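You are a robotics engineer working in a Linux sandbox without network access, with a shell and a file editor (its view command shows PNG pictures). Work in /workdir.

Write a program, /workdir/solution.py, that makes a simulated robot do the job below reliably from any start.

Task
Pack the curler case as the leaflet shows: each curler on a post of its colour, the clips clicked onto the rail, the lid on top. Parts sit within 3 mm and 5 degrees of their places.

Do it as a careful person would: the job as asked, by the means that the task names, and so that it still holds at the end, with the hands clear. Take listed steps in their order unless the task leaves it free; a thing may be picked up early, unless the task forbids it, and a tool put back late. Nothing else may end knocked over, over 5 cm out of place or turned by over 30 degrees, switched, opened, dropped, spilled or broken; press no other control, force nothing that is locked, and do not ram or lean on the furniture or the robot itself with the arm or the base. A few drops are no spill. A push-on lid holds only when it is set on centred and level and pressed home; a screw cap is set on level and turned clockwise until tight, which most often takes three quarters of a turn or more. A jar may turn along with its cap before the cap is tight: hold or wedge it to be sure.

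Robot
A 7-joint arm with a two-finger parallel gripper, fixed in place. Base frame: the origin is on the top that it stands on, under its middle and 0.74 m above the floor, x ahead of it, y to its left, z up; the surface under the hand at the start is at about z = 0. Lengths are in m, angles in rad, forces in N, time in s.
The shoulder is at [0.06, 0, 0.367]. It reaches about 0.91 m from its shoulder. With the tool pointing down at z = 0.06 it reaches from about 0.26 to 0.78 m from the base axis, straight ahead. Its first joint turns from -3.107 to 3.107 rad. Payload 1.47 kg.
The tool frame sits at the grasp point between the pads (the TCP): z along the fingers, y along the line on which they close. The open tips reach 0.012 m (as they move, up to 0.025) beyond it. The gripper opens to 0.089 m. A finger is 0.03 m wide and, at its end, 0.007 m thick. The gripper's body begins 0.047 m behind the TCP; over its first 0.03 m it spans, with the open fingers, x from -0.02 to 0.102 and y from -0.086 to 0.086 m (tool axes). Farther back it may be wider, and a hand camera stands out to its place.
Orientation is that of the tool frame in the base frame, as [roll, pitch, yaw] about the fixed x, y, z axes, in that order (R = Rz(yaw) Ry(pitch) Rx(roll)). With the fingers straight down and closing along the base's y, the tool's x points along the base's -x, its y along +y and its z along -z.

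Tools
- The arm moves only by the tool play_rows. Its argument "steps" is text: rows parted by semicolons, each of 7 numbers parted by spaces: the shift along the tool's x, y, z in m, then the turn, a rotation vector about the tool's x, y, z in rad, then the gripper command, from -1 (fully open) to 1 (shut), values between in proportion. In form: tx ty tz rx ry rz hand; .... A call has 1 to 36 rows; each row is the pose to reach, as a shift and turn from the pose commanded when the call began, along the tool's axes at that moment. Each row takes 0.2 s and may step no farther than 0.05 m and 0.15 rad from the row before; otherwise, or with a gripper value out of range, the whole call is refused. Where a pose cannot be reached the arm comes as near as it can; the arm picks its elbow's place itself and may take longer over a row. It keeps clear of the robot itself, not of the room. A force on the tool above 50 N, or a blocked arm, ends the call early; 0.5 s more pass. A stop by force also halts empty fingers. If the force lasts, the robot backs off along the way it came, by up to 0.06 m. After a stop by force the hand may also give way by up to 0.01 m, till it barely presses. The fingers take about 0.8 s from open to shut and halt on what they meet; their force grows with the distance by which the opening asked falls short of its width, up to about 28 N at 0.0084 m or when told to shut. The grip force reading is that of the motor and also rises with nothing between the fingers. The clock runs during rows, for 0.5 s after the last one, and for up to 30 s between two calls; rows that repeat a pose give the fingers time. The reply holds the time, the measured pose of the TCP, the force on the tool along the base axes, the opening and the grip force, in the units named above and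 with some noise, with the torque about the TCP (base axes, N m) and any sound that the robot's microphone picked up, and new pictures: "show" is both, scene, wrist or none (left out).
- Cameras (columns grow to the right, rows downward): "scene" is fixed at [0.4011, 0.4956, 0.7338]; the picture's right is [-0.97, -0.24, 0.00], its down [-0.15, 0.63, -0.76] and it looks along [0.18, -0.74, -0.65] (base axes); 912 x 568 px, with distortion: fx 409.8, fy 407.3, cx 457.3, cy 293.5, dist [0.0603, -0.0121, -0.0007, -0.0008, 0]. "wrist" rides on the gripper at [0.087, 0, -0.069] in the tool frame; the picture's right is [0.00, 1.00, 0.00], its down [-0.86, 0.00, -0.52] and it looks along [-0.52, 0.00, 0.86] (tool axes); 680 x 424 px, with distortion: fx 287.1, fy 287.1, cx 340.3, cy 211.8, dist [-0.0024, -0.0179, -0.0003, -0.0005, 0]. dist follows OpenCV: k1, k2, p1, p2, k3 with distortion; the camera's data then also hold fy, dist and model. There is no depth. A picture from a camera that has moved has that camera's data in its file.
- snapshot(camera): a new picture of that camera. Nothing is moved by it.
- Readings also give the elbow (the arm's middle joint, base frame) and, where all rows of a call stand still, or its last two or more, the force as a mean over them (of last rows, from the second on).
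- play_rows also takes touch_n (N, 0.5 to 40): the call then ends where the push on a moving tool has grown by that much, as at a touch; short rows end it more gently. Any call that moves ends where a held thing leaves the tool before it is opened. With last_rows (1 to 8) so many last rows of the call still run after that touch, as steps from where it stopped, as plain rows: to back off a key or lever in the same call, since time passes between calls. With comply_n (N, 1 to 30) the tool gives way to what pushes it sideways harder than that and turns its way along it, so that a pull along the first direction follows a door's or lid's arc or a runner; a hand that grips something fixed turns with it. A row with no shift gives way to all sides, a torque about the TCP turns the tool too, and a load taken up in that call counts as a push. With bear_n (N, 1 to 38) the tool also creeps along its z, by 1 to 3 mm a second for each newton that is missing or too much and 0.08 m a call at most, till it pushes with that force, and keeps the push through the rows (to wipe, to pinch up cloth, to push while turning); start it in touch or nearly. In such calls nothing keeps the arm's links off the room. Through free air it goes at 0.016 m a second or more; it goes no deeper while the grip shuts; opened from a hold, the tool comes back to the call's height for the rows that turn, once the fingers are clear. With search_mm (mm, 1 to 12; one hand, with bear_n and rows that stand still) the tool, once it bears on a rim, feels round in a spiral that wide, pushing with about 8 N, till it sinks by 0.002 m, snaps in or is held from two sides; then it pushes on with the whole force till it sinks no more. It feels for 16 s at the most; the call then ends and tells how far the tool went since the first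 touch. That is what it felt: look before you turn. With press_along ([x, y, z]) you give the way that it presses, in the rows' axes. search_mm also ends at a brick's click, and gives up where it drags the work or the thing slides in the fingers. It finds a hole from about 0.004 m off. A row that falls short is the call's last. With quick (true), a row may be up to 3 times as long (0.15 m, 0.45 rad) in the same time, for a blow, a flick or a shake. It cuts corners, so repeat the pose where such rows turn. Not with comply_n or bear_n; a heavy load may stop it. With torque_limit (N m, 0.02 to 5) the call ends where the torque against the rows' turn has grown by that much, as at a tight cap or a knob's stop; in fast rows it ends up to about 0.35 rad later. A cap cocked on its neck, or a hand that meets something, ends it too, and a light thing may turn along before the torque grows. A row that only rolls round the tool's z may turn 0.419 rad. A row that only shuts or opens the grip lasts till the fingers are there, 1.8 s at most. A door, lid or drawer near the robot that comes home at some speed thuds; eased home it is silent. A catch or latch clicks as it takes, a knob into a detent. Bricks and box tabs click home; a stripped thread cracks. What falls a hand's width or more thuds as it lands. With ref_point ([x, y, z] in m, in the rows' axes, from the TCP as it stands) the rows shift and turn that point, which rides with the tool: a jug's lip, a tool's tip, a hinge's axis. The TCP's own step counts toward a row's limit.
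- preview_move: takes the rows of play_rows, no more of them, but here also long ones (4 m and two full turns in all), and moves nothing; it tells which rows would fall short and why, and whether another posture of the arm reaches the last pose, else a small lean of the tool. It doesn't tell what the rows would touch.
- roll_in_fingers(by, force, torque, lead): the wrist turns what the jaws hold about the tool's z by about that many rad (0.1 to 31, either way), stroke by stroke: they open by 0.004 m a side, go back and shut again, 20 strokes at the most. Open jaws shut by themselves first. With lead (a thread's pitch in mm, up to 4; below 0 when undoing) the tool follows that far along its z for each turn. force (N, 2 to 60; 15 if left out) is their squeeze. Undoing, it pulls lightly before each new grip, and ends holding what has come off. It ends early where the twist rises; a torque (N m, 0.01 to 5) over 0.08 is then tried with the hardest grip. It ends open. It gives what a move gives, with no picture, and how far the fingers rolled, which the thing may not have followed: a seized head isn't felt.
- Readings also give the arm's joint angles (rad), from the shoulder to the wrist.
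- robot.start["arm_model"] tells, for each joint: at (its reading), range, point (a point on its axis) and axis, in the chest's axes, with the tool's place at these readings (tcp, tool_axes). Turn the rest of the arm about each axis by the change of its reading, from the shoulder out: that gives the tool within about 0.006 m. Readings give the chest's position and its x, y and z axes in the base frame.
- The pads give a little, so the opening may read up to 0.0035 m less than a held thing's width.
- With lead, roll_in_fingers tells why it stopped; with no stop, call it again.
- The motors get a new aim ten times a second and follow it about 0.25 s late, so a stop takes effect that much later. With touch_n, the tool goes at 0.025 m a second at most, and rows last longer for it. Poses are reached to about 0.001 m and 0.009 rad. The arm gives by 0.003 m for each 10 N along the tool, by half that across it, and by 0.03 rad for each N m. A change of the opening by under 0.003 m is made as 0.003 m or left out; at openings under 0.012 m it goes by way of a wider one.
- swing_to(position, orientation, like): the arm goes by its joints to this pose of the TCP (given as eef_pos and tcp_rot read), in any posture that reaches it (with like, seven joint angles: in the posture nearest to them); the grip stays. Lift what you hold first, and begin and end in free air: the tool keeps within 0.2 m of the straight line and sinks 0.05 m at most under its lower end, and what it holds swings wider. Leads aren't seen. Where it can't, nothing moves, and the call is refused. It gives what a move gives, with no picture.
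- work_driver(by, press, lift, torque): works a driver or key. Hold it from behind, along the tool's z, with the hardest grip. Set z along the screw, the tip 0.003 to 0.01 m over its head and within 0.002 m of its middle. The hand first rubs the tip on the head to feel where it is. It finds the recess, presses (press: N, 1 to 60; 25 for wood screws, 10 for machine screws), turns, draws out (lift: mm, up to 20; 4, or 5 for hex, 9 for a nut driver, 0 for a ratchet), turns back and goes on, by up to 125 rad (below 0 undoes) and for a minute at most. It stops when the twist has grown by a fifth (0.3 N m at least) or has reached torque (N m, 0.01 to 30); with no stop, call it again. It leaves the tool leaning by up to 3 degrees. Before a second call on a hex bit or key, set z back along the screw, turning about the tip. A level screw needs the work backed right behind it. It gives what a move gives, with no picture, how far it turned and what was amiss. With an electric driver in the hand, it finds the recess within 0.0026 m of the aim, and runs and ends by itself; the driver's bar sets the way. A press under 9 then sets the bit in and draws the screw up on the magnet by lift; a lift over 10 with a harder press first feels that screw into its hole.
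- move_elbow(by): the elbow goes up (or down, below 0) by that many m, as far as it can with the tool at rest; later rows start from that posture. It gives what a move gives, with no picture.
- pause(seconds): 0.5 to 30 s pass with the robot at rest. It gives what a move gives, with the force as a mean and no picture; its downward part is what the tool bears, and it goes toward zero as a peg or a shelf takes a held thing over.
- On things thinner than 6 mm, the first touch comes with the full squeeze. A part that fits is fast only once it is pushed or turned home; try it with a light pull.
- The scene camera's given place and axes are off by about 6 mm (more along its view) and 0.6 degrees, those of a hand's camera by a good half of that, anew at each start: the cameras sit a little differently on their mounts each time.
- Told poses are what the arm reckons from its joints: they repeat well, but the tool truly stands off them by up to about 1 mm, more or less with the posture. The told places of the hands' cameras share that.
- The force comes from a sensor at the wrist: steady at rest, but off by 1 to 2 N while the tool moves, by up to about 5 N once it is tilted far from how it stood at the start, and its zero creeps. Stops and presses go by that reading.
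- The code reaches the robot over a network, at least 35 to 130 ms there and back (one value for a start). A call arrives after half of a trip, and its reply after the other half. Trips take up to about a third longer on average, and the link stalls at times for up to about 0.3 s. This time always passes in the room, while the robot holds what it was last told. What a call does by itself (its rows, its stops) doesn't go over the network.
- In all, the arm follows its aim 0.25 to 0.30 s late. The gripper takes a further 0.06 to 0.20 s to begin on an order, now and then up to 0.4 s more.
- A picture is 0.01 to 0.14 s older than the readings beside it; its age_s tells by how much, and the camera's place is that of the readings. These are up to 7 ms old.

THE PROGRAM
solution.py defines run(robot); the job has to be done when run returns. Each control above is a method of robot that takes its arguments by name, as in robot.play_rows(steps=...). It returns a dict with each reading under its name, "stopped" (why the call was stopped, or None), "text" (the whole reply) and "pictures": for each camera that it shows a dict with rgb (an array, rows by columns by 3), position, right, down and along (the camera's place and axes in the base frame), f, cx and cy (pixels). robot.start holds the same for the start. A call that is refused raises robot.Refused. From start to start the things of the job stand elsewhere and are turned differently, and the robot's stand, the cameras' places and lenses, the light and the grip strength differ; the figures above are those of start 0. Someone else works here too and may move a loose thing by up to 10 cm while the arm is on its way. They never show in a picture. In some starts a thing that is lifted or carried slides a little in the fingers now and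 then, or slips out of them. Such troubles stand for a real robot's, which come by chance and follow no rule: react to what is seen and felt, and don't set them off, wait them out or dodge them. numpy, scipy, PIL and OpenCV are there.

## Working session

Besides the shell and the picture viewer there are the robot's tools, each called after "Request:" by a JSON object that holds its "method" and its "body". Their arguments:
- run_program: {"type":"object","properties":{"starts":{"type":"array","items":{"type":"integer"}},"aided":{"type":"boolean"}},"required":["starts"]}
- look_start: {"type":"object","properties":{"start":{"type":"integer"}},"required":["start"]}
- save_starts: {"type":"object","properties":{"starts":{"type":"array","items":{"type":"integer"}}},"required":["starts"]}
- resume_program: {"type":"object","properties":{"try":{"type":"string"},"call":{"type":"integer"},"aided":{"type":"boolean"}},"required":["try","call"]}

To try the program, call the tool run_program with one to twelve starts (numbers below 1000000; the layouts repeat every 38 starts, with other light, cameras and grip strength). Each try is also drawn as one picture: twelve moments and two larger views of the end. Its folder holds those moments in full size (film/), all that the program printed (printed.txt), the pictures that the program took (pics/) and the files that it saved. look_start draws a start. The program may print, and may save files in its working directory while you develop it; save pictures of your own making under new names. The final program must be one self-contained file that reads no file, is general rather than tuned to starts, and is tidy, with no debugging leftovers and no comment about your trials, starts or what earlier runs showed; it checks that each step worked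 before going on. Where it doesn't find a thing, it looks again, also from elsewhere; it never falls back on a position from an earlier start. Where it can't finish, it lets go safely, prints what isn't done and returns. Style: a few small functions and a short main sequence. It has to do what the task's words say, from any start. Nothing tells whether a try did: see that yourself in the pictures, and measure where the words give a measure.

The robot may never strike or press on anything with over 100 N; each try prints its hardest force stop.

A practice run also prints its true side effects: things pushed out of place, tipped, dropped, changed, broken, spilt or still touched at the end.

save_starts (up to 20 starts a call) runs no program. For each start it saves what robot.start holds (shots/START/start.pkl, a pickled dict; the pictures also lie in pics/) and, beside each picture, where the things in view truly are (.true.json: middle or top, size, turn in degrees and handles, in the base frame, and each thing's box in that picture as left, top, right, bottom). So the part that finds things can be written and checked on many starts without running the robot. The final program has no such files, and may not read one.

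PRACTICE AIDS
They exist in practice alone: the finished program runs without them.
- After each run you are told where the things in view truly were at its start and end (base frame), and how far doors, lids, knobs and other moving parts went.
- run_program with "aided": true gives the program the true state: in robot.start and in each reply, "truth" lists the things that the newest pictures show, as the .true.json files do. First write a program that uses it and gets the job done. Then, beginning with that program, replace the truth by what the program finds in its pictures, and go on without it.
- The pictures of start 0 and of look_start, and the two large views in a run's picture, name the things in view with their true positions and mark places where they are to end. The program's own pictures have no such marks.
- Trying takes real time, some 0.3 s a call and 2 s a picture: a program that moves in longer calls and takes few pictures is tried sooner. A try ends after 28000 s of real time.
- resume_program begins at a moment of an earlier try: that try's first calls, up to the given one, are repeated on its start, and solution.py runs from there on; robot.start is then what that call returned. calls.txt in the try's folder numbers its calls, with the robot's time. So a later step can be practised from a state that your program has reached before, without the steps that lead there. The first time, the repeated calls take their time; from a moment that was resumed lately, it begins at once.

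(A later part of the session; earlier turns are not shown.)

```bash
cd /workdir; cat dev/src/1_parts.py dev/src/2_see.py
```

```text
"""Pack the curler case: curlers onto the posts of their colour, clips onto the rail, lid on top.

Poses are 4x4 matrices in the base frame; a part's frame has its origin in the middle of its foot.
"""
from collections import defaultdict
from contextlib import suppress
from dataclasses import dataclass, replace
from itertools import chain, combinations, product

import cv2
import numpy as np
from numpy import cos, pi, radians, sin
from numpy.linalg import inv, norm
from scipy.ndimage import binary_fill_holes
from scipy.optimize import least_squares
from scipy.spatial import ConvexHull
from scipy.spatial.transform import Rotation


class Trouble(Exception):
    """A step did not work."""


# ---------------------------------------------------------------- geometry

def pose(x=0.0, y=0.0, z=0.0, rx=0.0, ry=0.0, rz=0.0):
    """The pose with this shift and this rotation vector."""
    T = np.eye(4)
    T[:3, :3] = cv2.Rodrigues(np.array([rx, ry, rz], float))[0]
    T[:3, 3] = x, y, z
    return T


def numbers(T):
    """Shift and rotation vector of a pose."""
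    return np.r_[T[:3, 3], Rotation.from_matrix(T[:3, :3]).as_rotvec()]


def apply(T, points):
    return np.asarray(points) @ T[:3, :3].T + T[:3, 3]


def box(xs, ys, zs):
    return np.array(list(product(xs, ys, zs)), float)


def disc(radius, z, n=20):
    a = np.arange(n) * 2 * pi / n
    return np.c_[radius * cos(a), radius * sin(a), np.full(n, z)]


def prism(outline, half_length):
    """An x-z outline drawn out along y."""
    return np.array([(x, y, z) for x, z in outline for y in (-half_length, half_length)])


def wrap(angle):
    return (angle + pi) % (2 * pi) - pi


def tip_depth(opening):
    """How far the finger tips reach beyond the TCP; they swing on links."""
    return np.sqrt(0.0547 ** 2 - (opening / 2 - 0.0094) ** 2) - 0.030


DOWN = pose(rx=pi)
SHOULDER = np.array([0.06, 0, 0.367])
WIDE_OPEN, JAW_ROOM = 0.089, 0.008
JOINT_LIMITS = np.array([(-3, 3), (-1.9, 1.95), (-1, 1), (0.55, 3.1), (-1.7, 1.7), (0.1, 3), (-2.9, 2.9)])


# ---------------------------------------------------------------- the parts' shapes and colours

@dataclass
class Grip:
    tool: np.ndarray        # the tool's pose in the part's frame
    width: float
    cost: float
    packs: bool = True      # leaves the part's foot free, so that it can be packed
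    main: bool = True       # the best of those from its direction
    rough: bool = False     # does not match the part's faces, so the part may turn as the jaws close


@dataclass(eq=False)
class Kind:
    name: str
    colour: str
    pieces: list            # convex pieces in that colour
    body: np.ndarray        # corners of the whole part
    rests: list             # ways in which it can rest, upright first
    symmetry: int           # it looks the same after this fraction of a turn about its z
    grips: list
    entry: float            # how far above its place it may first touch the case
    slack: float = 0.003    # how far above its place it still counts as in it
    presses: tuple = ()     # forces with which it is pressed home, in turn
    faces: tuple = ()       # outlines of flat faces that are not in its colour, anticlockwise from outside

    @property
    def like_turns(self):
        return np.array([pose(rz=2 * pi * i / self.symmetry) for i in range(self.symmetry)])


@dataclass(eq=False)
class Thing:
    kind: Kind
    pose: np.ndarray

    @property
    def middle(self):
        return self.coloured.mean(0)

    @property
    def body(self):
        return apply(self.pose, self.kind.body)

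    @property
    def coloured(self):
        return apply(self.pose, np.concatenate(self.kind.pieces))

    @property
    def solids(self):
        return [self.body] if self.kind is LID else [apply(self.pose, piece) for piece in self.kind.pieces]

    def moved(self, change, frame=np.eye(4)):
        return Thing(self.kind, frame @ change @ inv(frame) @ self.pose)

    @property
    def upright(self):
        return self.pose[2, 2] > 0.97

    def resembles(self, other):
        """Whether the other is of the same kind, and lies nearly in the same place and way."""
        if other.kind is not self.kind or norm(other.middle - self.middle) > 0.005:
            return False
        return min(norm(numbers(inv(other.pose) @ self.pose @ turn)[3:]) for turn in self.kind.like_turns) < 0.3


def packing_grip(height, turn, pitch, width, cost):
    """A grip from above whose finger tips end at this height on the part's axis."""
    return Grip(pose(z=height, rz=turn) @ DOWN @ pose(ry=pitch) @ pose(z=-tip_depth(width)), width, cost)


def righting_grips(body, heights, closing, width):
    """Grips all round one line of closing, deep and shallow, that do not reach past the part; best height first."""
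    grips, sides = [], np.r_[np.eye(3), -np.eye(3)]
    offsets = sorted(box(np.linspace(-0.009, 0.009, 7), [0], np.linspace(-0.003, 0.009, 7)),
                     key=lambda offset: 0.3 * abs(offset[0]) - offset[2])
    edges = np.array(offsets)[:, None] + box((-0.015, 0.015), [0], [0])
    for height, pitch in product(heights, np.arange(24) * pi / 12):
        frame = pose(z=height) @ closing @ pose(ry=pitch)
        ahead = sides[sides @ frame[:3, 2] > 0.2].T
        fit = edges[((apply(frame, edges) @ ahead).max(1) < (body @ ahead).max(0) - 0.0025).all(1)].mean(1)
        for aside, _, beyond in {*map(tuple, fit[:1]), *map(tuple, fit[fit[:, 2] < 0.0035][:1])}:
            cost = 2 - 100 * beyond + 30 * abs(aside) + 60 * abs(height - heights[0])
            grips.append(Grip(frame @ pose(aside, 0, beyond - tip_depth(width)), width, cost,
                              packs=False, main=height == heights[0] and beyond == fit[0, 2]))
    return grips


def rough_grips(thing, yaw):
    """Pinches from straight above, for a thing as it lies."""
    grips, solid = [], np.linspace(thing.body[:, None], thing.body, 5).reshape(-1, 3)
    for turn, aside, depth in product(yaw + np.arange(24) * pi / 12, (0, -0.005, 0.005, -0.01, 0.01), (0.009, 0.003)):
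        frame = pose(*thing.middle, rz=turn) @ DOWN @ pose(aside, 0, depth)
        along, across, _ = apply(inv(frame), solid).T
        across = across[abs(along) < 0.018]
        width = 0.002 * np.ceil(np.ptp(across) / 0.002)
        tool = inv(thing.pose) @ frame @ pose(0, across.min() + width / 2, -tip_depth(width))
        grips.append(Grip(tool, width, 3 + 100 * (width + abs(aside) - depth), packs=False, rough=True))
    return grips


def half_righted(thing):
    """A leaning lid as it will stand once jaws that lean less have closed on its handle."""
    lean, handle = np.clip(np.arcsin(thing.pose[2, 1]), -0.35, 0.35), thing.kind.pieces[0].mean(0)
    return thing.moved(pose(z=0.012 * abs(lean), rx=-lean), thing.pose @ pose(*handle))


def curler(colour, radius):
    body, width = np.r_[disc(radius, 0), disc(radius, 0.066)], 2 * radius + 0.001
    grips = [packing_grip(0.036, 0, radians(p), width, abs(p) / 15) for p in (0, -6, -12, -18, 10, 20, 30)]
    grips += righting_grips(body, [0.04, *np.arange(0.007, 0.06, 0.004)], pose(), width)
    grips += righting_grips(body, [0.033], pose(rx=pi / 2), 0.066)
    cap, hole = disc(radius - 0.0035, 0.066), disc(radius / 2, 0)[::-1]
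    return Kind(colour + " curler", colour, [body], body, [pose(), pose(ry=pi / 2), DOWN], 24, grips,
                entry=0.048, faces=(cap, hole))


def clip():
    leg = [(0.0044, 0), (0.0112, 0), (0.012, 0.008), (0.0084, 0.021), (0.0028, 0.021), (0.0028, 0.003)]
    wing = [(0.004, 0.024), (0.007, 0.024), (0.0108, 0.037), (0.0079, 0.037)]
    pieces = [prism(outline, half) * (side, 1, 1) for outline, half in ((leg, 0.013), (wing, 0.009))
              for side in (1, -1)]
    pieces.append(box((-0.0084, 0.0084), (-0.013, 0.013), (0.021, 0.024)))
    pitches = radians([0, 8, -8, 16, -16, 22, -22, 28, -28])
    grips = [packing_grip(0.0265 + 0.0084 * abs(sin(p)), 0, p, 0.018, 2 * abs(p)) for p in pitches]
    grips += [packing_grip(0.0265, pi / 2, p, 0.0215, 1.5 + 2 * abs(p)) for p in pitches]
    grips += [replace(packing_grip(0.0315, 0, p, 0.018, 4), packs=False) for p in pitches[:3]]
    body = np.concatenate(pieces)
    grips += righting_grips(body, (0.014, 0.009, 0.019), pose(), 0.026)
    grips += righting_grips(body, (0.011,), pose(rz=pi / 2), 0.024)
    grips += righting_grips(body, (0.0185,), pose(rx=pi / 2), 0.037)
    return Kind("clip", "pink", pieces, body, [pose(), pose(ry=radians(92)), pose(rx=pi / 2), DOWN], 2, grips,
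                entry=0.024, presses=(15, 22, 28, 33, 38, 38))


def lid():
    handle = box((-0.030, 0.030), (-0.006, 0.006), (0.077, 0.095))
    body = np.r_[box((-0.101, 0.101), (-0.081, 0.081), (0, 0.077)), handle]
    grips = [packing_grip(0.080 + 0.015 * abs(sin(p)), 0, p, 0.014, 3 * abs(p)) for p in radians([0, 8, -8, 16, -16, 24, -24])]
    return Kind("lid", "purple", [handle], body, [pose()], 2, grips, entry=0.013, slack=0.0018, presses=(20,))


HUES = {"purple": (241, 290, 0.29), "teal": (165, 201, 0.38), "orange": (14, 31, 0.48), "pink": (295, 358, 0.17)}
PURPLE, TEAL, ORANGE = curler("purple", 0.018), curler("teal", 0.015), curler("orange", 0.012)
CLIP, LID = clip(), lid()
KINDS = PURPLE, TEAL, ORANGE, CLIP, LID
CAP_DOT = disc(0.005, 0.066)

# The case's frame: origin in the middle of its floor, x toward the rail, y toward the purple posts.
POSTS = [(kind, pose(x, y)) for kind, y in ((PURPLE, 0.048), (TEAL, -0.002), (ORANGE, -0.048))
         for x in (-0.068, -0.018, 0.032)]
BAYS = [(CLIP, pose(0.076, y, 0.0095)) for y in (0.051, 0.017, -0.017, -0.051)]
SLOTS = POSTS + BAYS + [(LID, pose())]      # in the leaflet's order
FLOOR_HEIGHT, BOARD_HEIGHT, POST_HEIGHT = 0.034, 0.012, 0.044
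RING_RADII = {"purple": 0.012, "teal": 0.0106, "orange": 0.009}
BOARD_HALF, TRAY_HALF = np.array([0.35, 0.16]), np.array([0.106, 0.086])
CASE_BODIES = [
    box((-0.106, 0.106), (-0.086, 0.086), (-FLOOR_HEIGHT, 0)),                                      # base
    *(box((0.098, 0.106), (-0.086, 0.086), (0, 0.009)) * (side, 1, 1) for side in (1, -1)),         # rim
    *(box((-0.106, 0.106), (0.078, 0.086), (0, 0.009)) * (1, side, 1) for side in (1, -1)),
    box((-0.119, 0.119), (-0.03, 0.03), [-0.028]), box((-0.03, 0.03), (-0.099, 0.099), [-0.028]),   # stops
    box((0.069, 0.083), (-0.071, 0.071), (0, 0.030)),                                               # rail
    *(apply(T, np.r_[disc(radius, 0, 12), disc(radius, POST_HEIGHT, 12)])                           # posts
      for kind, T in POSTS for radius in [RING_RADII[kind.colour] - 0.004])]
# The hand keeps off the table, the board, the side on which the leaflet stands, and the robot's own stand.
SURROUNDINGS = [box((-2, 2), (-2, 2), [-FLOOR_HEIGHT - BOARD_HEIGHT]), box((-0.35, 0.35), (-0.16, 0.16), [-FLOOR_HEIGHT]),
                np.r_[box((-0.3, 0.3), (0.18, 0.5), [-FLOOR_HEIGHT]), box((-0.3, 0.3), (0.32, 0.5), [0.19])]]
STAND = [box((-0.15, 0.165), (-0.17, 0.17), [0.105]), disc(0.08, 0.45) + (0.06, 0, 0)]


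def near_board(case, points, margin):
    return (abs(apply(inv(case), points)[..., :2]) < BOARD_HALF + margin).all(-1)


def laid(kind, T, z):
    """A part at pose T, raised or lowered till it rests on this height."""
    return Thing(kind, pose(z=z - apply(T, kind.body)[:, 2].min()) @ T)


# ---------------------------------------------------------------- seeing

COARSE_STEPS, FINE_STEPS = (0.006, 0.003), (0.002, 0.001, 0.0005, 0.00025)
FLAT, FREE = (0, 1, 5), range(6)
FOR, UNSURE, AGAINST = np.int8([4, -1, -4])     # a pixel's vote on a thing that would cover it
TURNS = [pose(0, 0, 0, *turn) for turn in Rotation.random(60, random_state=0).as_rotvec()]
QUARTER_TURNS = [pose(0, 0, 0, *turn) for turn in Rotation.create_group("O").as_rotvec()]


class View:
    """A picture of the hand's camera, sorted into the parts' colours."""

    def __init__(self, picture, mount):
        self.K = np.array([[picture["f"], 0, picture["cx"]],
                           [0, picture.get("fy", picture["f"]), picture["cy"]], [0, 0, 1]])
        self.told = np.eye(4)
        self.told[:3] = np.c_[picture["right"], picture["down"], picture["along"], picture["position"]]
        self.remount(mount)
        rgb = cv2.undistort(np.ascontiguousarray(picture["rgb"]), self.K, np.array(picture.get("dist", [0.0] * 5)))
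        rgb = cv2.GaussianBlur(rgb.astype(np.float32), (0, 0), 0.8)
        hue = cv2.cvtColor(rgb / 255, cv2.COLOR_RGB2HSV)[..., 0]
        value, self.paleness = rgb.max(2), np.uint8(rgb.min(2).round())
        saturation = (value - rgb.min(2)) / (value + 15)
        strength = {name: ((hue > low) & (hue < high) & (value > 30)) * saturation / least
                    for name, (low, high, least) in HUES.items()}
        self.masks = {name: strength[name] > 1 for name in HUES}
        self.tints = {name: strength[name] > 0.65 for name in RING_RADII}
        self.masks["pink"] = binary_fill_holes(self.masks["pink"])      # takes in the clips' steel pins
        self.white = (saturation < 0.2) & (value > 185)
        coloured = cv2.dilate(np.uint8(np.any(list(self.masks.values()), axis=0)), np.ones((3, 3))) > 0
        self.hidden = coloured | self.white | (value < 48)              # where something else may be in front
        self.size = np.array(hue.shape[::-1])

    def remount(self, mount):
        self.camera = self.told @ mount
        self.matrix = self.K @ inv(self.camera)[:3]

    def project(self, points):
        p = np.asarray(points) @ self.matrix[:, :3].T + self.matrix[:, 3]
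        return p[..., :2] / np.maximum(p[..., 2:], 0.01)

    def at_height(self, pixels, z):
        rays = np.insert(np.array(pixels, float), 2, 1, axis=-1) @ (self.camera[:3, :3] @ inv(self.K)).T
        return self.camera[:3, 3] + rays * (z - self.camera[2, 3]) / np.minimum(rays[..., 2:], -0.05)

    def outline(self, bodies, grow=0):
        """The pixels that these convex bodies cover."""
        canvas = np.zeros(self.size[::-1], np.uint8)
        for body in bodies:
            cv2.fillConvexPoly(canvas, cv2.convexHull(self.project(body).round().astype(np.int32)), 1)
        return cv2.dilate(canvas, np.ones((2 * grow + 1,) * 2)) > 0


def blobs(mask, least):
    """Middles of the mask's patches."""
    _, _, stats, middles = cv2.connectedComponentsWithStats(mask.astype(np.uint8))
    return middles[1:][stats[1:, 4] >= least]


def spot_case(view):
    """The case's rough pose from the pattern of coloured rings round its posts, or None."""
    seen = {name: view.at_height(blobs(view.tints[name], 8), FLOOR_HEIGHT + BOARD_HEIGHT)
            for name in RING_RADII}
    best, most = None, 6
    for orange, purple in product(seen["orange"], seen["purple"]):
        across, middle = purple - orange, (purple + orange) / 2
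        if abs(norm(across) - 0.096) < 0.014 and len(seen["teal"]):
            for _, post in POSTS[:3]:
                case = pose(*middle, rz=np.arctan2(-across[0], across[1])) @ pose(-post[0, 3])
                errors = np.array([norm(seen[kind.colour] - (case @ T)[:3, 3], axis=1).min() for kind, T in POSTS])
                votes = np.clip(1 - (errors / 0.02) ** 2, 0, 1).sum()
                if votes > most:
                    best, most = case, votes
    return best


def find_ring(view, colour, T):
    """The pixel in the middle of the ring near pose T, from its edge on the bright floor; or None."""
    step, half, radius = 0.00025, 100, RING_RADII[colour]
    to_world = T @ np.array([[step, 0, -half * step], [0, step, -half * step], [0, 0, 0], [0, 0, 1]])
    paleness, tint = (cv2.warpPerspective(np.float32(layer), view.matrix @ to_world, (2 * half,) * 2,
                                          flags=cv2.INTER_LINEAR | cv2.WARP_INVERSE_MAP)
                      for layer in (view.paleness, view.tints[colour]))
    coloured = cv2.dilate(np.uint8(tint > 0.5), np.ones((11, 11)))
    slopes = np.gradient(cv2.GaussianBlur(paleness, (0, 0), 2))
    offsets = np.mgrid[-60:61, -60:61] + 1e-6
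    distance = np.hypot(*offsets)
    circle = np.exp(-(distance - radius / step) ** 2)
    edge = sum(cv2.filter2D(slope * coloured, -1, offset / distance * circle / circle.sum())
               for slope, offset in zip(slopes, offsets))
    _, peak, _, centre = cv2.minMaxLoc(edge)
    return view.project((to_world @ np.r_[centre, 1])[:3]) if peak > 2 else None


def calibrate(views, case):
    """The camera's true mount and the case's pose, such that the rings agree in all views."""
    def unpack(x):
        return pose(*x[:6]), case @ pose(*x[6:9], rz=x[9])

    def misfit(x):
        mount, moved = unpack(x)
        for view in views:
            view.remount(mount)
        errors = [view.project((moved @ T)[:3, 3]) - pixel for view, T, pixel in rings]
        return np.r_[np.ravel(errors), x[:3] / 0.004, x[3:6] / 0.004]

    x = np.zeros(10)
    for _ in range(2):
        rings = [(view, T, find_ring(view, kind.colour, unpack(x)[1] @ T)) for view in views for kind, T in POSTS]
        rings = [ring for ring in rings if ring[2] is not None]
        if len(rings) < 3 * len(views):
            raise Trouble("too few of the case's rings are seen")
        x = least_squares(misfit, x, loss="soft_l1", x_scale=0.001).x
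    if np.median(abs(misfit(x))) > 1.5:
        raise Trouble("the views of the case disagree")
    return unpack(x)


class Match:
    """Tells how well a thing of one colour explains the views."""

    def __init__(self, colour, views, known=(), screens=()):
        """known: convex bodies of that colour which are accounted for; screens: bodies that may hide a thing."""
        self.votes, self.face_votes = {}, {}
        for view in views:
            mask = view.masks[colour]
            self.votes[view] = np.where(view.hidden | view.outline(screens), UNSURE, AGAINST)
            self.votes[view][mask] = FOR * ~view.outline(known, 3)[mask]
            self.face_votes[view] = FOR // 2 * view.white + AGAINST * mask

    def tally(self, thing):
        """The votes of all pixels that it would cover."""
        corners, votes = thing.coloured, [np.int8([])]
        faces = [apply(thing.pose, face) for face in thing.kind.faces]
        normals = [np.cross(face[1] - face[0], face[2] - face[0]) for face in faces]
        for view in self.votes:
            uv = view.project(corners)
            low = np.clip(uv.min(0), 0, view.size).astype(int)
            high = np.clip(uv.max(0) + 2, 0, view.size).astype(int)
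            if (high <= low).any():
                continue
            canvas = np.zeros((high - low)[::-1], np.uint8)
            for piece in np.split(np.int32((uv - low) * 16), np.cumsum([len(p) for p in thing.kind.pieces])[:-1]):
                cv2.fillConvexPoly(canvas, cv2.convexHull(piece), 1, shift=4)
            for face, normal in zip(faces, normals):
                if normal @ (view.camera[:3, 3] - face[0]) > 0:
                    cv2.fillConvexPoly(canvas, np.int32((view.project(face) - low) * 16), 2, shift=4)
            window = slice(low[1], high[1]), slice(low[0], high[0])
            votes += [self.votes[view][window][canvas == 1], self.face_votes[view][window][canvas == 2]]
        return np.concatenate(votes)

    def score(self, thing):
        return self.tally(thing).sum()

    def fits(self, thing):
        votes = self.tally(thing)
        return (votes > 0).sum() > max(0.15 * len(votes), 3.5 * (votes == AGAINST).sum(), 150)

    def refine(self, thing, freedoms, steps, frame=None):
        """Climb to the best pose nearby. Freedoms: 0 to 2 shift, 3 to 5 turn; in a frame, or about its middle."""
        best, lever = self.score(thing), 0.35 * norm(np.ptp(thing.coloured, axis=0))
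        for step in steps:
            for _ in range(8):
                before = best
                for i, sign in product(freedoms, (1, -1)):
                    change = pose(*np.eye(6)[i] * sign * (step if i < 3 else step / lever))
                    trial = thing.moved(change, pose(*thing.middle) if frame is None else frame)
                    score = self.score(trial)
                    if score > best:
                        thing, best = trial, score
                if best == before:
                    break
        return thing

    def best_of(self, things, count, freedoms, steps):
        likeliest = sorted(things, key=self.score)[-count:]
        return max((self.refine(thing, freedoms, steps) for thing in likeliest), key=self.score)

    def resting(self, kind, rest, view, pixel, z):
        """The likeliest pose, at this pixel, of a part that rests at this height in this way."""
        things = [laid(kind, pose(rz=i * pi / 6) @ rest, z) for i in range(12)]
        things = [thing.moved(pose(*view.at_height(pixel, thing.middle[2]) - thing.middle)) for thing in things]
        thing = self.best_of(things, 3, FLAT, COARSE_STEPS)
        twins = [thing.moved(pose(rz=i * pi / 2), pose(*thing.middle)) for i in range(4)]
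        return self.best_of(twins, 4, FLAT, (0.003, 0.0015, 0.0007))

    def propped(self, kind, view, pixel, z):
        """The likeliest pose, at this pixel, of a part that may lie anyhow; the lid keeps its handle up."""
        turns = [pose(rz=i * pi / 6) for i in range(6)] if kind is LID else TURNS
        things = [thing.moved(pose(*view.at_height(pixel, z + height) - thing.middle))
                  for thing in (Thing(kind, turn) for turn in turns[:12]) for height in np.arange(0, 0.17, 0.008)]
        thing = self.best_of(things, 3, FREE, COARSE_STEPS)
        for turns in () if kind is LID else (TURNS, QUARTER_TURNS, QUARTER_TURNS):
            axes = pose(*thing.middle - thing.pose[:3, 3]) @ thing.pose
            things = [self.refine(thing.moved(turn, axes), (0, 1, 2), (0.005,)) for turn in turns]
            thing = self.best_of([thing, *things], 10, FREE, (0.004, 0.002))
            for turn in TURNS[:4]:
                thing = self.refine(thing, FREE, (0.0015,), pose(*thing.middle) @ turn @ pose(0.02))
        return self.refine(thing, FREE, FINE_STEPS)

    def explain(self, kinds, view, pixel, levels):
        """The likeliest thing at this pixel: one that rests on one of these levels, unless another is clearly better."""
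        things = [self.resting(kind, rest, view, pixel, z) for kind in kinds for rest in kind.rests for z in levels]
        thing = max(things, key=lambda thing: self.score(thing) * (1.03 if thing.upright else 1))
        bar = self.score(thing) * (1.3 if thing.kind is LID else 1.12)
        if self.fits(thing) and self.score(self.refine(thing, FREE, (0.003, 0.0015))) < bar:
            return thing
        propped = max((self.propped(kind, view, pixel, min(levels)) for kind in kinds), key=self.score)
        return propped if self.score(propped) > bar else thing

    def thickest_patch(self, case, margin):
        """Half the width, the view and the pixel of the thickest patch near the board that is not accounted for."""
        patches = [(0, None, None)]
        for view, votes in self.votes.items():
            pixels = np.argwhere(votes > 0)[:, ::-1]
            points = view.at_height(pixels, case[2, 3] - FLOOR_HEIGHT / 2)
            depth = apply(inv(view.camera), points)[:, 2]
            size = cv2.distanceTransform(np.uint8(votes > 0), cv2.DIST_L2, 3)[votes > 0]
            size *= near_board(case, points, margin) & (size * depth / view.K[0, 0] > 0.004)
            if size.any():
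                patches.append((size.max(), view, pixels[size.argmax()]))
        return max(patches, key=lambda patch: patch[0])

    def account_for(self, view, covered):
        self.votes[view][covered & (self.votes[view] > 0)] = 0


class Scene:
    """What is known of the table: the case, the parts packed in it and the loose ones."""

    def __init__(self, case):
        self.case, self.packed, self.loose, self.just_surveyed = case, [], [], False
        self.failed = []        # tool poses of moves that went wrong
        self.board_z, self.yaw = case[2, 3] - FLOOR_HEIGHT, np.arctan2(case[1, 0], case[0, 0])

    def open_slots(self):
        slots = [(kind, self.case @ T) for kind, T in SLOTS]
        return [(kind, T) for kind, T in slots
                if not any(t.kind is kind and norm(t.pose[:3, 3] - T[:3, 3]) < 0.01 for t in self.packed)]

    def fills_slot(self, thing, within):
        return any(kind is thing.kind and abs(thing.pose[:3, 3] - T[:3, 3]).max() < within for kind, T in self.open_slots())

    def forget(self, thing):
        (self.loose if thing in self.loose else self.packed).remove(thing)

    def in_tray(self, thing):
        """Whether some of the thing is over the case's floor."""
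        points = np.linspace(thing.middle, thing.body, 4).reshape(-1, 3)
        return (abs(apply(inv(self.case), points)[:, :2]) < TRAY_HALF).all(1).any()

    def ground(self, point):
        """The height of the case's floor, the board or the table at this point."""
        offset = abs(apply(inv(self.case), point)[:2])
        return self.case[2, 3] - FLOOR_HEIGHT * any(offset > TRAY_HALF) - BOARD_HEIGHT * any(offset > BOARD_HALF)

    def missing(self, kind):
        return sum(k is kind for k, _ in SLOTS) - sum(thing.kind is kind for thing in self.packed + self.loose)

    def match(self, colour, views, but=None, screens=None):
        others = [thing for thing in self.packed + self.loose if thing is not but]
        known = [thing.coloured for thing in others if thing.kind.colour == colour]
        known += [apply(self.case @ T, disc(RING_RADII[colour], 0)) for kind, T in POSTS if kind.colour == colour]
        if colour == "pink":        # the red dots on the curlers' caps pass for pink
            known += [apply(thing.pose, CAP_DOT) for thing in others if thing.kind.faces]
        if screens is None:
            screens = [apply(self.case, body) for body in CASE_BODIES] + [t.body for t in others if t.kind is LID]
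        return Match(colour, views, known, screens)

    def scan(self, views):
        """Add the parts that these views show to the loose ones: first those on the board, then those beside it."""
        for colour in HUES:
            match = self.match(colour, views)
            for margin in [0.005] * 8 + [0.06] * 3 + [0.2] * 3:
                kinds = [kind for kind in KINDS if kind.colour == colour and self.missing(kind) > 0]
                size, view, pixel = match.thickest_patch(self.case, margin) if kinds else (0, None, None)
                if not size:
                    continue
                levels = {self.ground(view.at_height(pixel, self.board_z + height)) for height in (0.01, 0.04, 0.08)}
                thing = match.explain(kinds, view, pixel, levels)
                height = thing.body[:, 2].min() - self.ground(thing.middle)
                if match.fits(thing) and (near_board(self.case, thing.middle, 0) or abs(height) < 0.015):
                    self.loose.append(thing)
                    for each in views:
                        match.account_for(each, each.outline([thing.coloured], 3))
                match.account_for(view, np.hypot(*(np.indices(view.size[::-1]).T - pixel[::-1]).T) < 2 * size)

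    def review(self, views):
        """Strike off the packed things that these views do not bear out, unless the lid lies over them."""
        if not any(thing.kind is LID and self.in_tray(thing) for thing in self.loose):
            self.packed = [t for t in self.packed if self.match(t.kind.colour, views, but=t).fits(t)]

    def recheck(self, thing, view):
        """The loose thing as this view shows it; it and its neighbours must be where they were."""
        match = self.match(thing.kind.colour, [view], but=thing)
        round_from_above = thing.upright and thing.kind.faces
        seen = match.refine(thing, (0, 1) if round_from_above else FLAT, FINE_STEPS)
        shift, turn = norm(seen.middle - thing.middle), norm(numbers(seen.pose @ inv(thing.pose))[3:])
        if not match.fits(seen) or shift > 0.006 or turn > 0.2:
            raise Trouble(f"the {thing.kind.name} is no longer where it was")
        for colour in HUES if not self.just_surveyed else ():
            size, _, pixel = self.match(colour, [view]).thickest_patch(self.case, 0)
            if size and norm(view.at_height(pixel, thing.middle[2]) - thing.middle) < 0.13:
                raise Trouble(f"something {colour} has turned up near the {thing.kind.name}")
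        return seen

    def shows(self, thing, views):
        """Whether the views show a packed thing in its place."""
        match = self.match(thing.kind.colour, views, but=thing)
        seen = match.refine(thing, (0, 1, 2) if len(views) > 1 else (0, 1), FINE_STEPS)
        return match.fits(seen) and (abs(seen.middle - thing.middle) < (0.003, 0.003, thing.kind.slack)).all()

    def follow_case(self, things, views):
        """The case creeps in its stops: shift it, with its contents, to where the views show these packed things."""
        shifts = [self.match(t.kind.colour, views, but=t).refine(t, (0, 1, 2), FINE_STEPS).middle - t.middle
                  for t in things]
        shift = pose(*np.median(shifts, axis=0)[:2])
        self.case, self.packed = shift @ self.case, [thing.moved(shift) for thing in self.packed]
```

```bash
cd /workdir; cat dev/src/3_arm.py dev/src/4_plan.py
```

```text
# ---------------------------------------------------------------- the arm

def heading(T):
    """Where the tool's x would point if the tool were set straight down."""
    return np.arctan2(T[..., 1, 0] + T[..., 0, 1], T[..., 0, 0] - T[..., 1, 1])


def split(T):
    """Bearing from the shoulder, distance, height, the tool's turn from that bearing, and its lean (2)."""
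    x, y, z = T[:3, 3] - SHOULDER
    bearing = np.arctan2(y, x)
    turn = wrap(heading(T) - bearing)
    return np.r_[bearing, np.hypot(x, y), z, turn, numbers(pose(rz=-bearing) @ T @ DOWN @ pose(rz=-turn))[3:5]]


def join(bearing, distance, z, turn, lean_x=0.0, lean_y=0.0):
    return pose(*SHOULDER, rz=bearing) @ pose(distance, 0, z, lean_x, lean_y) @ pose(rz=turn) @ DOWN


def solve_joints(model, poses):
    """Joint angles, with the elbow upright, for many tool poses; NaN where there are none."""
    poses, free = np.array(poses), [0, 1, 3, 4, 5, 6]
    joints = np.tile([0, 0.3, 0, 1.9, 0, 1.0, 0], (len(poses), 1))
    joints[:, 0] = np.arctan2(poses[:, 1, 3], poses[:, 0, 3] - SHOULDER[0])
    joints[:, 6] = wrap(joints[:, 0] - heading(poses))
    for _ in range(25):
        turn, shift, axes, pivots = Rotation.identity(len(poses)), np.array([SHOULDER * (0, 0, 1)]), [], []
        for angle, axis, point in zip((joints - model["at"]).T, model["axis"], model["point"]):
            axes.append(turn.apply(axis))
            pivots.append(shift + turn.apply(point))
            turn = turn * Rotation.from_rotvec(np.outer(angle, axis))
            shift = pivots[-1] - turn.apply(point)
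        tcp = shift + turn.apply(model["tcp"])
        turn = turn * Rotation.from_matrix(np.transpose(model["tool_axes"]))
        error = np.c_[poses[:, :3, 3] - tcp, 0.3 * (Rotation.from_matrix(poses[:, :3, :3]) * turn.inv()).as_rotvec()]
        J = np.stack([np.c_[np.cross(axes[i], tcp - pivots[i]), 0.3 * axes[i]] for i in free], axis=1)
        step = np.linalg.solve(J @ J.transpose(0, 2, 1) + 1e-4 * np.eye(6), J @ error[..., None])[..., 0]
        joints[:, free] += np.clip(step, -0.3, 0.3)
    joints[norm(error, axis=1) > 0.001] = np.nan
    return joints


def strain(model, poses):
    """A cost that grows as these tool poses bring joints near limits or singularities; inf beyond them."""
    joints = solve_joints(model, poses)
    spare = np.minimum(joints - JOINT_LIMITS[:, 0], JOINT_LIMITS[:, 1] - joints)
    return np.where((spare > 0).all(1), (np.clip(1 - spare / 0.3, 0, 1) ** 2).sum(1), np.inf)


def hand_points(opening):
    """Points on the outside of the fingers, the gripper, its camera and the wrist, in the tool's frame."""
    whole, edges, rib = np.linspace(-0.015, 0.015, 5), (-0.015, 0.015), (-0.007, 0, 0.007)
    finger = np.r_[box(whole, (0, 0.007), [0]), box(edges, (0, 0.007), (0.008, 0.016, 0.024, 0.032)),
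                   box(rib, [0.014], (0.013, 0.022, 0.031)), box(whole, [0.017], [0.042]), box(whole, [0.035], [0.06])]
    fingers = [(finger + (0, opening / 2, -tip_depth(opening))) * (1, side, -1) for side in (1, -1)]
    body = box((-0.022, 0.022), np.linspace(-1, 1, 7) * (opening / 2 + 0.042), (-0.043, -0.077))
    camera = box((0.05, 0.07, 0.088, 0.106), (-0.024, 0, 0.024), (-0.058, -0.09))
    back = box((-0.04, -0.058), (-0.025, 0, 0.025), (-0.072, -0.098, -0.125))
    wrist = [disc(0.04 - z / 12, z, 10) for z in (-0.12, -0.15, -0.18, -0.24, -0.3)]
    return np.concatenate([*fingers, body, camera, back, *wrist])


class Hand:
    """Moves the tool, works its jaws and takes its pictures."""

    def __init__(self, robot):
        self.robot, self.model, self.mount, self.opening = robot, robot.start["arm_model"], np.eye(4), WIDE_OPEN
        self.snaps = 0
        self.read(robot.start)
        self.aim = self.tool

    def read(self, reply):
        self.reply = reply
        self.snaps += "snap" in reply["text"] or "click" in reply["text"]
        self.tool = pose(*reply["eef_pos"], *Rotation.from_euler("xyz", reply["tcp_rot"]).as_rotvec())

    def call(self, control, **arguments):
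        try:
            self.read(control(**arguments))
        except self.robot.Refused as refusal:
            raise Trouble(f"the robot refused a move: {refusal}") from refusal

    def play(self, poses, **options):
        """One call with a row for each pose. Tells why it was stopped, if it was."""
        command = np.clip(1 - 2 * self.opening / WIDE_OPEN, -1, 1)
        rows = (np.r_[numbers(inv(self.aim) @ T), command] for T in poses)
        self.call(self.robot.play_rows, steps=";".join(" ".join(f"{v:.5f}" for v in row) for row in rows), **options)
        miss = numbers(inv(poses[-1]) @ self.tool)
        followed = not self.reply["stopped"] and "bear_n" not in options and norm(miss[:3]) < 0.003
        self.aim = poses[-1] @ pose(*miss / 2) if followed else self.tool
        return self.reply["stopped"]

    def glide(self, target, pace=0.03, **options):
        """Go to a pose by rows. Tells why that was stopped, if it was."""
        start, end = split(self.aim), split(target)
        bearing, _, _, turn, *lean = abs(end - start)
        way = norm(target[:3, 3] - self.aim[:3, 3])
        angle = np.hypot(bearing + turn, norm(lean))
        if way < 0.0007 and angle < 0.01:
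            return None
        count = int(max(way / pace, angle / 0.12)) + 1
        path = [join(*row) for row in np.linspace(start, end, count + 1)[1:]] + [target] * 2
        for first in range(0, len(path), 22):
            if self.play(path[first:first + 22], **options):
                return self.reply["stopped"]
        return None

    def is_at(self, target):
        miss = numbers(inv(target) @ self.tool)
        return norm(miss[:3]) < 0.005 and norm(miss[3:]) < 0.04

    def move(self, target, **options):
        stopped = self.glide(target, **options)
        if stopped or not self.is_at(target):
            raise Trouble(stopped or "the arm fell short")

    def swing(self, target):
        """Go to a pose by the joints, which also sets the elbow upright."""
        joints = solve_joints(self.model, [target])[0]
        if np.isnan(joints).any():
            raise Trouble("a pose is out of reach")
        self.call(self.robot.swing_to, position=target[:3, 3].tolist(), like=joints.tolist(),
                  orientation=Rotation.from_matrix(target[:3, :3]).as_euler("xyz").tolist())
        self.aim = self.tool

    def travel(self, target):
        """Go to a pose in free air, and arrive with the elbow upright if that can be done."""
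        stopped = self.glide(target)
        if stopped:
            raise Trouble(stopped)
        if not self.is_at(target) or abs(self.reply["joint angles"][2]) > 0.35:
            with suppress(Trouble):
                self.swing(pose(z=0.04) @ target)
            self.move(target)

    def bear(self, force, seconds, **options):
        """Push straight down with this force; unless told otherwise, give way sideways."""
        self.play([self.aim] * round(seconds / 0.2), bear_n=force, press_along=(-self.aim[2, :3]).tolist(),
                  **(options or {"comply_n": 2}))

    def set_jaws(self, opening):
        self.opening = opening
        self.play([self.aim])

    @property
    def holding(self):
        return self.opening == 0 and self.reply["finger_gap"] > 0.008

    def look(self):
        return View(self.robot.snapshot(camera="wrist")["pictures"]["wrist"], self.mount)


# ---------------------------------------------------------------- planning

@dataclass
class Move:
    cost: float
    thing: Thing
    start: np.ndarray       # its pose, turned to suit the grip
    grip: Grip
    goal: np.ndarray


def columns(bodies):
    """Convex bodies filled up from below: the faces and the bounds of each."""
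    bodies = [np.r_[body, body * (1, 1, 0) - (0, 0, 1)] for body in bodies]
    return [(np.unique(ConvexHull(body).equations.round(6), axis=0), body.min(0), body.max(0)) for body in bodies]


def clearance(poses, points, obstacles, most=0.02):
    """For each pose, how near these points of it come to the obstacles, up to the most that matters."""
    placed = (np.array(poses) @ np.insert(points, 3, 1, axis=1).T).transpose(1, 0, 2).reshape(4, -1)
    room = np.full(placed.shape[1], most)
    for faces, low, high in obstacles:
        near = np.flatnonzero(placed[2] < high[2] + most)
        for axis in (0, 1):
            near = near[abs(placed[axis, near] - (low + high)[axis] / 2) < (high - low)[axis] / 2 + most]
        room[near] = np.minimum(room[near], (faces @ placed[:, near]).max(0))
    return room.reshape(len(poses), -1).min(1)


class Planner:
    """Chooses tool poses that the arm reaches and that keep the hand clear of all but the given things."""

    def __init__(self, hand, scene, but=()):
        self.model, self.scene = hand.model, scene
        on_board = [apply(scene.case, body) for body in CASE_BODIES]
        on_board += [solid for thing in scene.packed + scene.loose if thing not in but for solid in thing.solids]
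        self.on_board = columns(on_board)
        self.obstacles = self.on_board + columns([apply(scene.case, body) for body in SURROUNDINGS] + STAND)
        self.travel_z = max(scene.board_z + 0.1, *(body[:, 2].max() for body in on_board)) + 0.015

    def above(self, T, points):
        """This pose, raised till these points of it pass over everything."""
        return pose(z=max(0, self.travel_z - apply(T, points)[:, 2].min())) @ T

    def in_sight(self, thing, view):
        """Whether the upper half of the thing lies open to this view."""
        lines = [np.linspace(corner, view.camera[:3, 3], 60) for corner in thing.coloured if corner[2] > thing.middle[2]]
        return np.mean([clearance([np.eye(4)], line, self.on_board) > 0 for line in lines]) > 0.7

    def costs(self, poses, opening, lowest=np.inf, most_roll=0.15):
        """The cost of bringing the tool down to each pose, with a load that reaches so low; inf where it cannot be."""
        points, roll = hand_points(opening), abs(poses[:, 2, 1])
        costs = np.where((poses[:, 2, 2] < -0.4) & (roll < most_roll), 10 * roll, np.inf)
        for good in np.array_split(np.flatnonzero(costs < np.inf), len(poses) // 3000 + 1):
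            room = clearance(poses[good], points, self.obstacles) if len(good) else np.empty(0)
            costs[good] += np.where(room > 0.001, 2 * np.exp(-room / 0.004), np.inf)
        good = costs < np.inf
        if good.any():
            low, high = poses[good], poses[good]
            lowest = np.minimum(np.broadcast_to(lowest, len(poses))[good], (low[:, 2, :3] @ points.T).min(1) + low[:, 2, 3])
            high[:, 2, 3] += np.maximum(0, self.travel_z - lowest)
            costs[good] += strain(self.model, np.r_[low, high]).reshape(2, -1).max(0)
            for T in self.scene.failed:
                costs[good] += 2 * ((abs(low - T) * (1, 1, 1, 10)).max((1, 2)) < 0.1)
        return costs

    def grip_costs(self, kind, grips, poses, most_roll=0.15):
        """The cost for each grip, pose of a part and like turn of it; and the poses so turned."""
        turned = np.array(poses)[:, None] @ kind.like_turns
        lowest = np.repeat([apply(T, kind.body)[:, 2].min() for T in poses], kind.symmetry)
        costs = np.zeros((len(grips), len(poses), kind.symmetry)) + [[[grip.cost / 2]] for grip in grips]
        for width in {grip.width for grip in grips}:
            rows = [i for i, grip in enumerate(grips) if grip.width == width]
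            tools = np.array([turned @ grips[i].tool for i in rows])
            costs[rows] += self.costs(tools.reshape(-1, 4, 4), width + JAW_ROOM, np.tile(lowest, len(rows)),
                                      most_roll).reshape(tools.shape[:3])
        return costs, turned

    def picks(self, thing, grips):
        """The cheapest ways to grip the thing, a few for each direction of the tool: cost, grip and turned pose."""
        costs, (starts,) = self.grip_costs(thing.kind, grips, [thing.pose], 0.75 if thing.kind is LID else 0.6)
        by_direction = defaultdict(list)
        for cost, i, turn in sorted((row.min(), i, row.argmin()) for i, row in enumerate(costs)):
            if cost < np.inf:
                by_direction[tuple(grips[i].tool[:3, :3].round(2).flat)].append((cost, grips[i], starts[turn]))
        return [pick for picks in by_direction.values() for pick in picks[:2]]

    def best_move(self, thing, picks, goals, later=0.0):
        """The cheapest way to take the thing to one of the goals, each with some later cost; or None."""
        if not (picks and goals):
            return None
        costs, ends = self.grip_costs(thing.kind, [grip for _, grip, _ in picks], goals)
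        for row, (cost, grip, start) in zip(costs, picks):
            turns = abs(wrap(heading(ends @ grip.tool) - heading(start @ grip.tool)))
            row += cost + 0.15 * turns + np.reshape(later, (-1, 1))
        i, j, k = np.unravel_index(costs.argmin(), costs.shape)
        return Move(costs.min(), thing, picks[i][2], picks[i][1], ends[j, k]) if costs.min() < np.inf else None

    def free_places(self, kind, rests, yaws, spacing, shun):
        """Poses of a part on the roomiest spots of the board, away from the things to shun."""
        spots = box(np.linspace(-0.31, 0.31, 32), np.linspace(-0.125, 0.125, 11), [-FLOOR_HEIGHT])
        room, spots, places = (BOARD_HALF - abs(spots[:, :2])).min(1), apply(self.scene.case, spots), []
        room = np.minimum(room, clearance([pose(*spot) for spot in spots], [(0, 0, 0)], self.on_board, most=0.15))
        for thing in shun:
            room[norm(spots - thing.middle, axis=1) < 0.13] = 0
        while room.max() > max(0.033, kind.body[:, 1].max() + 0.012):
            spot = spots[room.argmax()]
            room[norm(spots - spot, axis=1) < spacing] = 0
            things = [laid(kind, pose(rz=yaw) @ rest, spot[2]) for rest, yaw in product(rests, yaws)]
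            places += [pose(*(spot - thing.middle)[:2]) @ thing.pose for thing in things]
        return [T for T in places if clearance([T], kind.body, self.on_board) > 0.008]

    def place_costs(self, thing, places):
        """Short ways are best, and spots well inside the board."""
        points = np.reshape([Thing(thing.kind, T).middle for T in places], (-1, 3))
        to_edge = (BOARD_HALF - abs(apply(inv(self.scene.case), points)[:, :2])).min(1)
        return 5 * norm(points - thing.middle, axis=1) + 20 * np.maximum(0, 0.1 - to_edge)

    def clear_away(self, thing, shun=()):
        """A way to stand the thing on a free spot; else to lay it where it can be stood up from; else to get it out."""
        kind, yaws = thing.kind, self.scene.yaw + np.arange(16) * pi / 8
        picks = self.picks(thing, kind.grips)
        standing = self.free_places(kind, [pose()], yaws[:max(1, 16 // kind.symmetry)], 0.045, shun)
        lying = self.free_places(kind, [T for T in kind.rests if abs(T[2, 2]) < 0.5], yaws, 0.075, shun)
        move = self.best_move(thing, picks, standing, self.place_costs(thing, standing))
        if not move and picks and standing and lying:
            grips = [grip for grip in kind.grips if grip.main]
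            stand = (self.grip_costs(kind, grips, standing)[0].min(2) + self.place_costs(thing, standing)).min(1)
            later = np.minimum((self.grip_costs(kind, grips, lying)[0].min(2) + stand[:, None]).min(0), 20)
            move = self.best_move(thing, picks, lying, later + self.place_costs(thing, lying))
        if not move and kind is LID:
            picks = self.picks(half_righted(thing), kind.grips)
            move = self.best_move(thing, picks, standing, self.place_costs(thing, standing))
        elif not move:
            picks = self.picks(thing, rough_grips(thing, self.scene.yaw))[:4]
            places = self.free_places(kind, [thing.pose], yaws[::4], 0.075, [thing, *shun])
            move = self.best_move(thing, picks, places, self.place_costs(thing, places))
        return move

    def view_pose(self, point, distance, heading, pitch):
        """A pose that aims the tool at the point, as nearly as it can from this direction."""
        changes = box(np.arange(-6, 7) * pi / 6, radians([0, -12, 12, -24, 24]), [0])
        poses = np.array([self.above(pose(*point, rz=heading + turn) @ DOWN @ pose(ry=pitch + tip) @ pose(z=-distance),
                                     hand_points(WIDE_OPEN)) for turn, tip, _ in changes])
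        costs = self.costs(poses, WIDE_OPEN) + abs(changes) @ (2, 3, 0)
        if costs.min() == np.inf:
            raise Trouble("no view of that place is in reach")
        return poses[costs.argmin()]


def make_room(hand, scene, thing):
    """A move of one of the fewest neighbours that keep the jaws from the thing, or None."""
    movable = [t for t in scene.loose + scene.packed if t is not thing and (t in scene.loose or t.kind is not CLIP)]
    near = sorted(movable, key=lambda t: norm(t.body - thing.middle, axis=1).min())[:6]
    grips = thing.kind.grips + (rough_grips(thing, scene.yaw) if thing.kind is not LID else [])
    for count in (1, 2, 3, 4, 6):
        for group in combinations(near, min(count, len(near))):
            if Planner(hand, scene, [thing, *group]).picks(thing, grips):
                for other in group:
                    move = Planner(hand, scene, [other]).clear_away(other, shun=[thing])
                    if move:
                        return move
    return None


def choose_move(hand, scene):
    """Pack the next part if it can be packed; else move one that has fallen, is awkward to reach or is in the way."""
    kind, slot = scene.open_slots()[0]
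    things = list(filter(scene.in_tray, scene.loose)) or [thing for thing in scene.loose if thing.kind is kind]
    if not things:
        raise Trouble(f"no {kind.name} is to be seen")
    planners = {thing: Planner(hand, scene, [thing]) for thing in things}
    grips = [grip for grip in kind.grips if grip.packs]
    ready = [t for t in things if t.kind is kind and t.upright and not (kind is LID and scene.in_tray(t))]
    moves = [planners[t].best_move(t, planners[t].picks(t, grips), [slot]) for t in ready]
    if any(moves):
        return min(filter(None, moves), key=lambda move: move.cost)
    for move in chain((planners[t].clear_away(t) for t in things), (make_room(hand, scene, t) for t in things)):
        if move:
            return move
    raise Trouble(f"the {things[0].kind.name} cannot be gripped where it lies")
```

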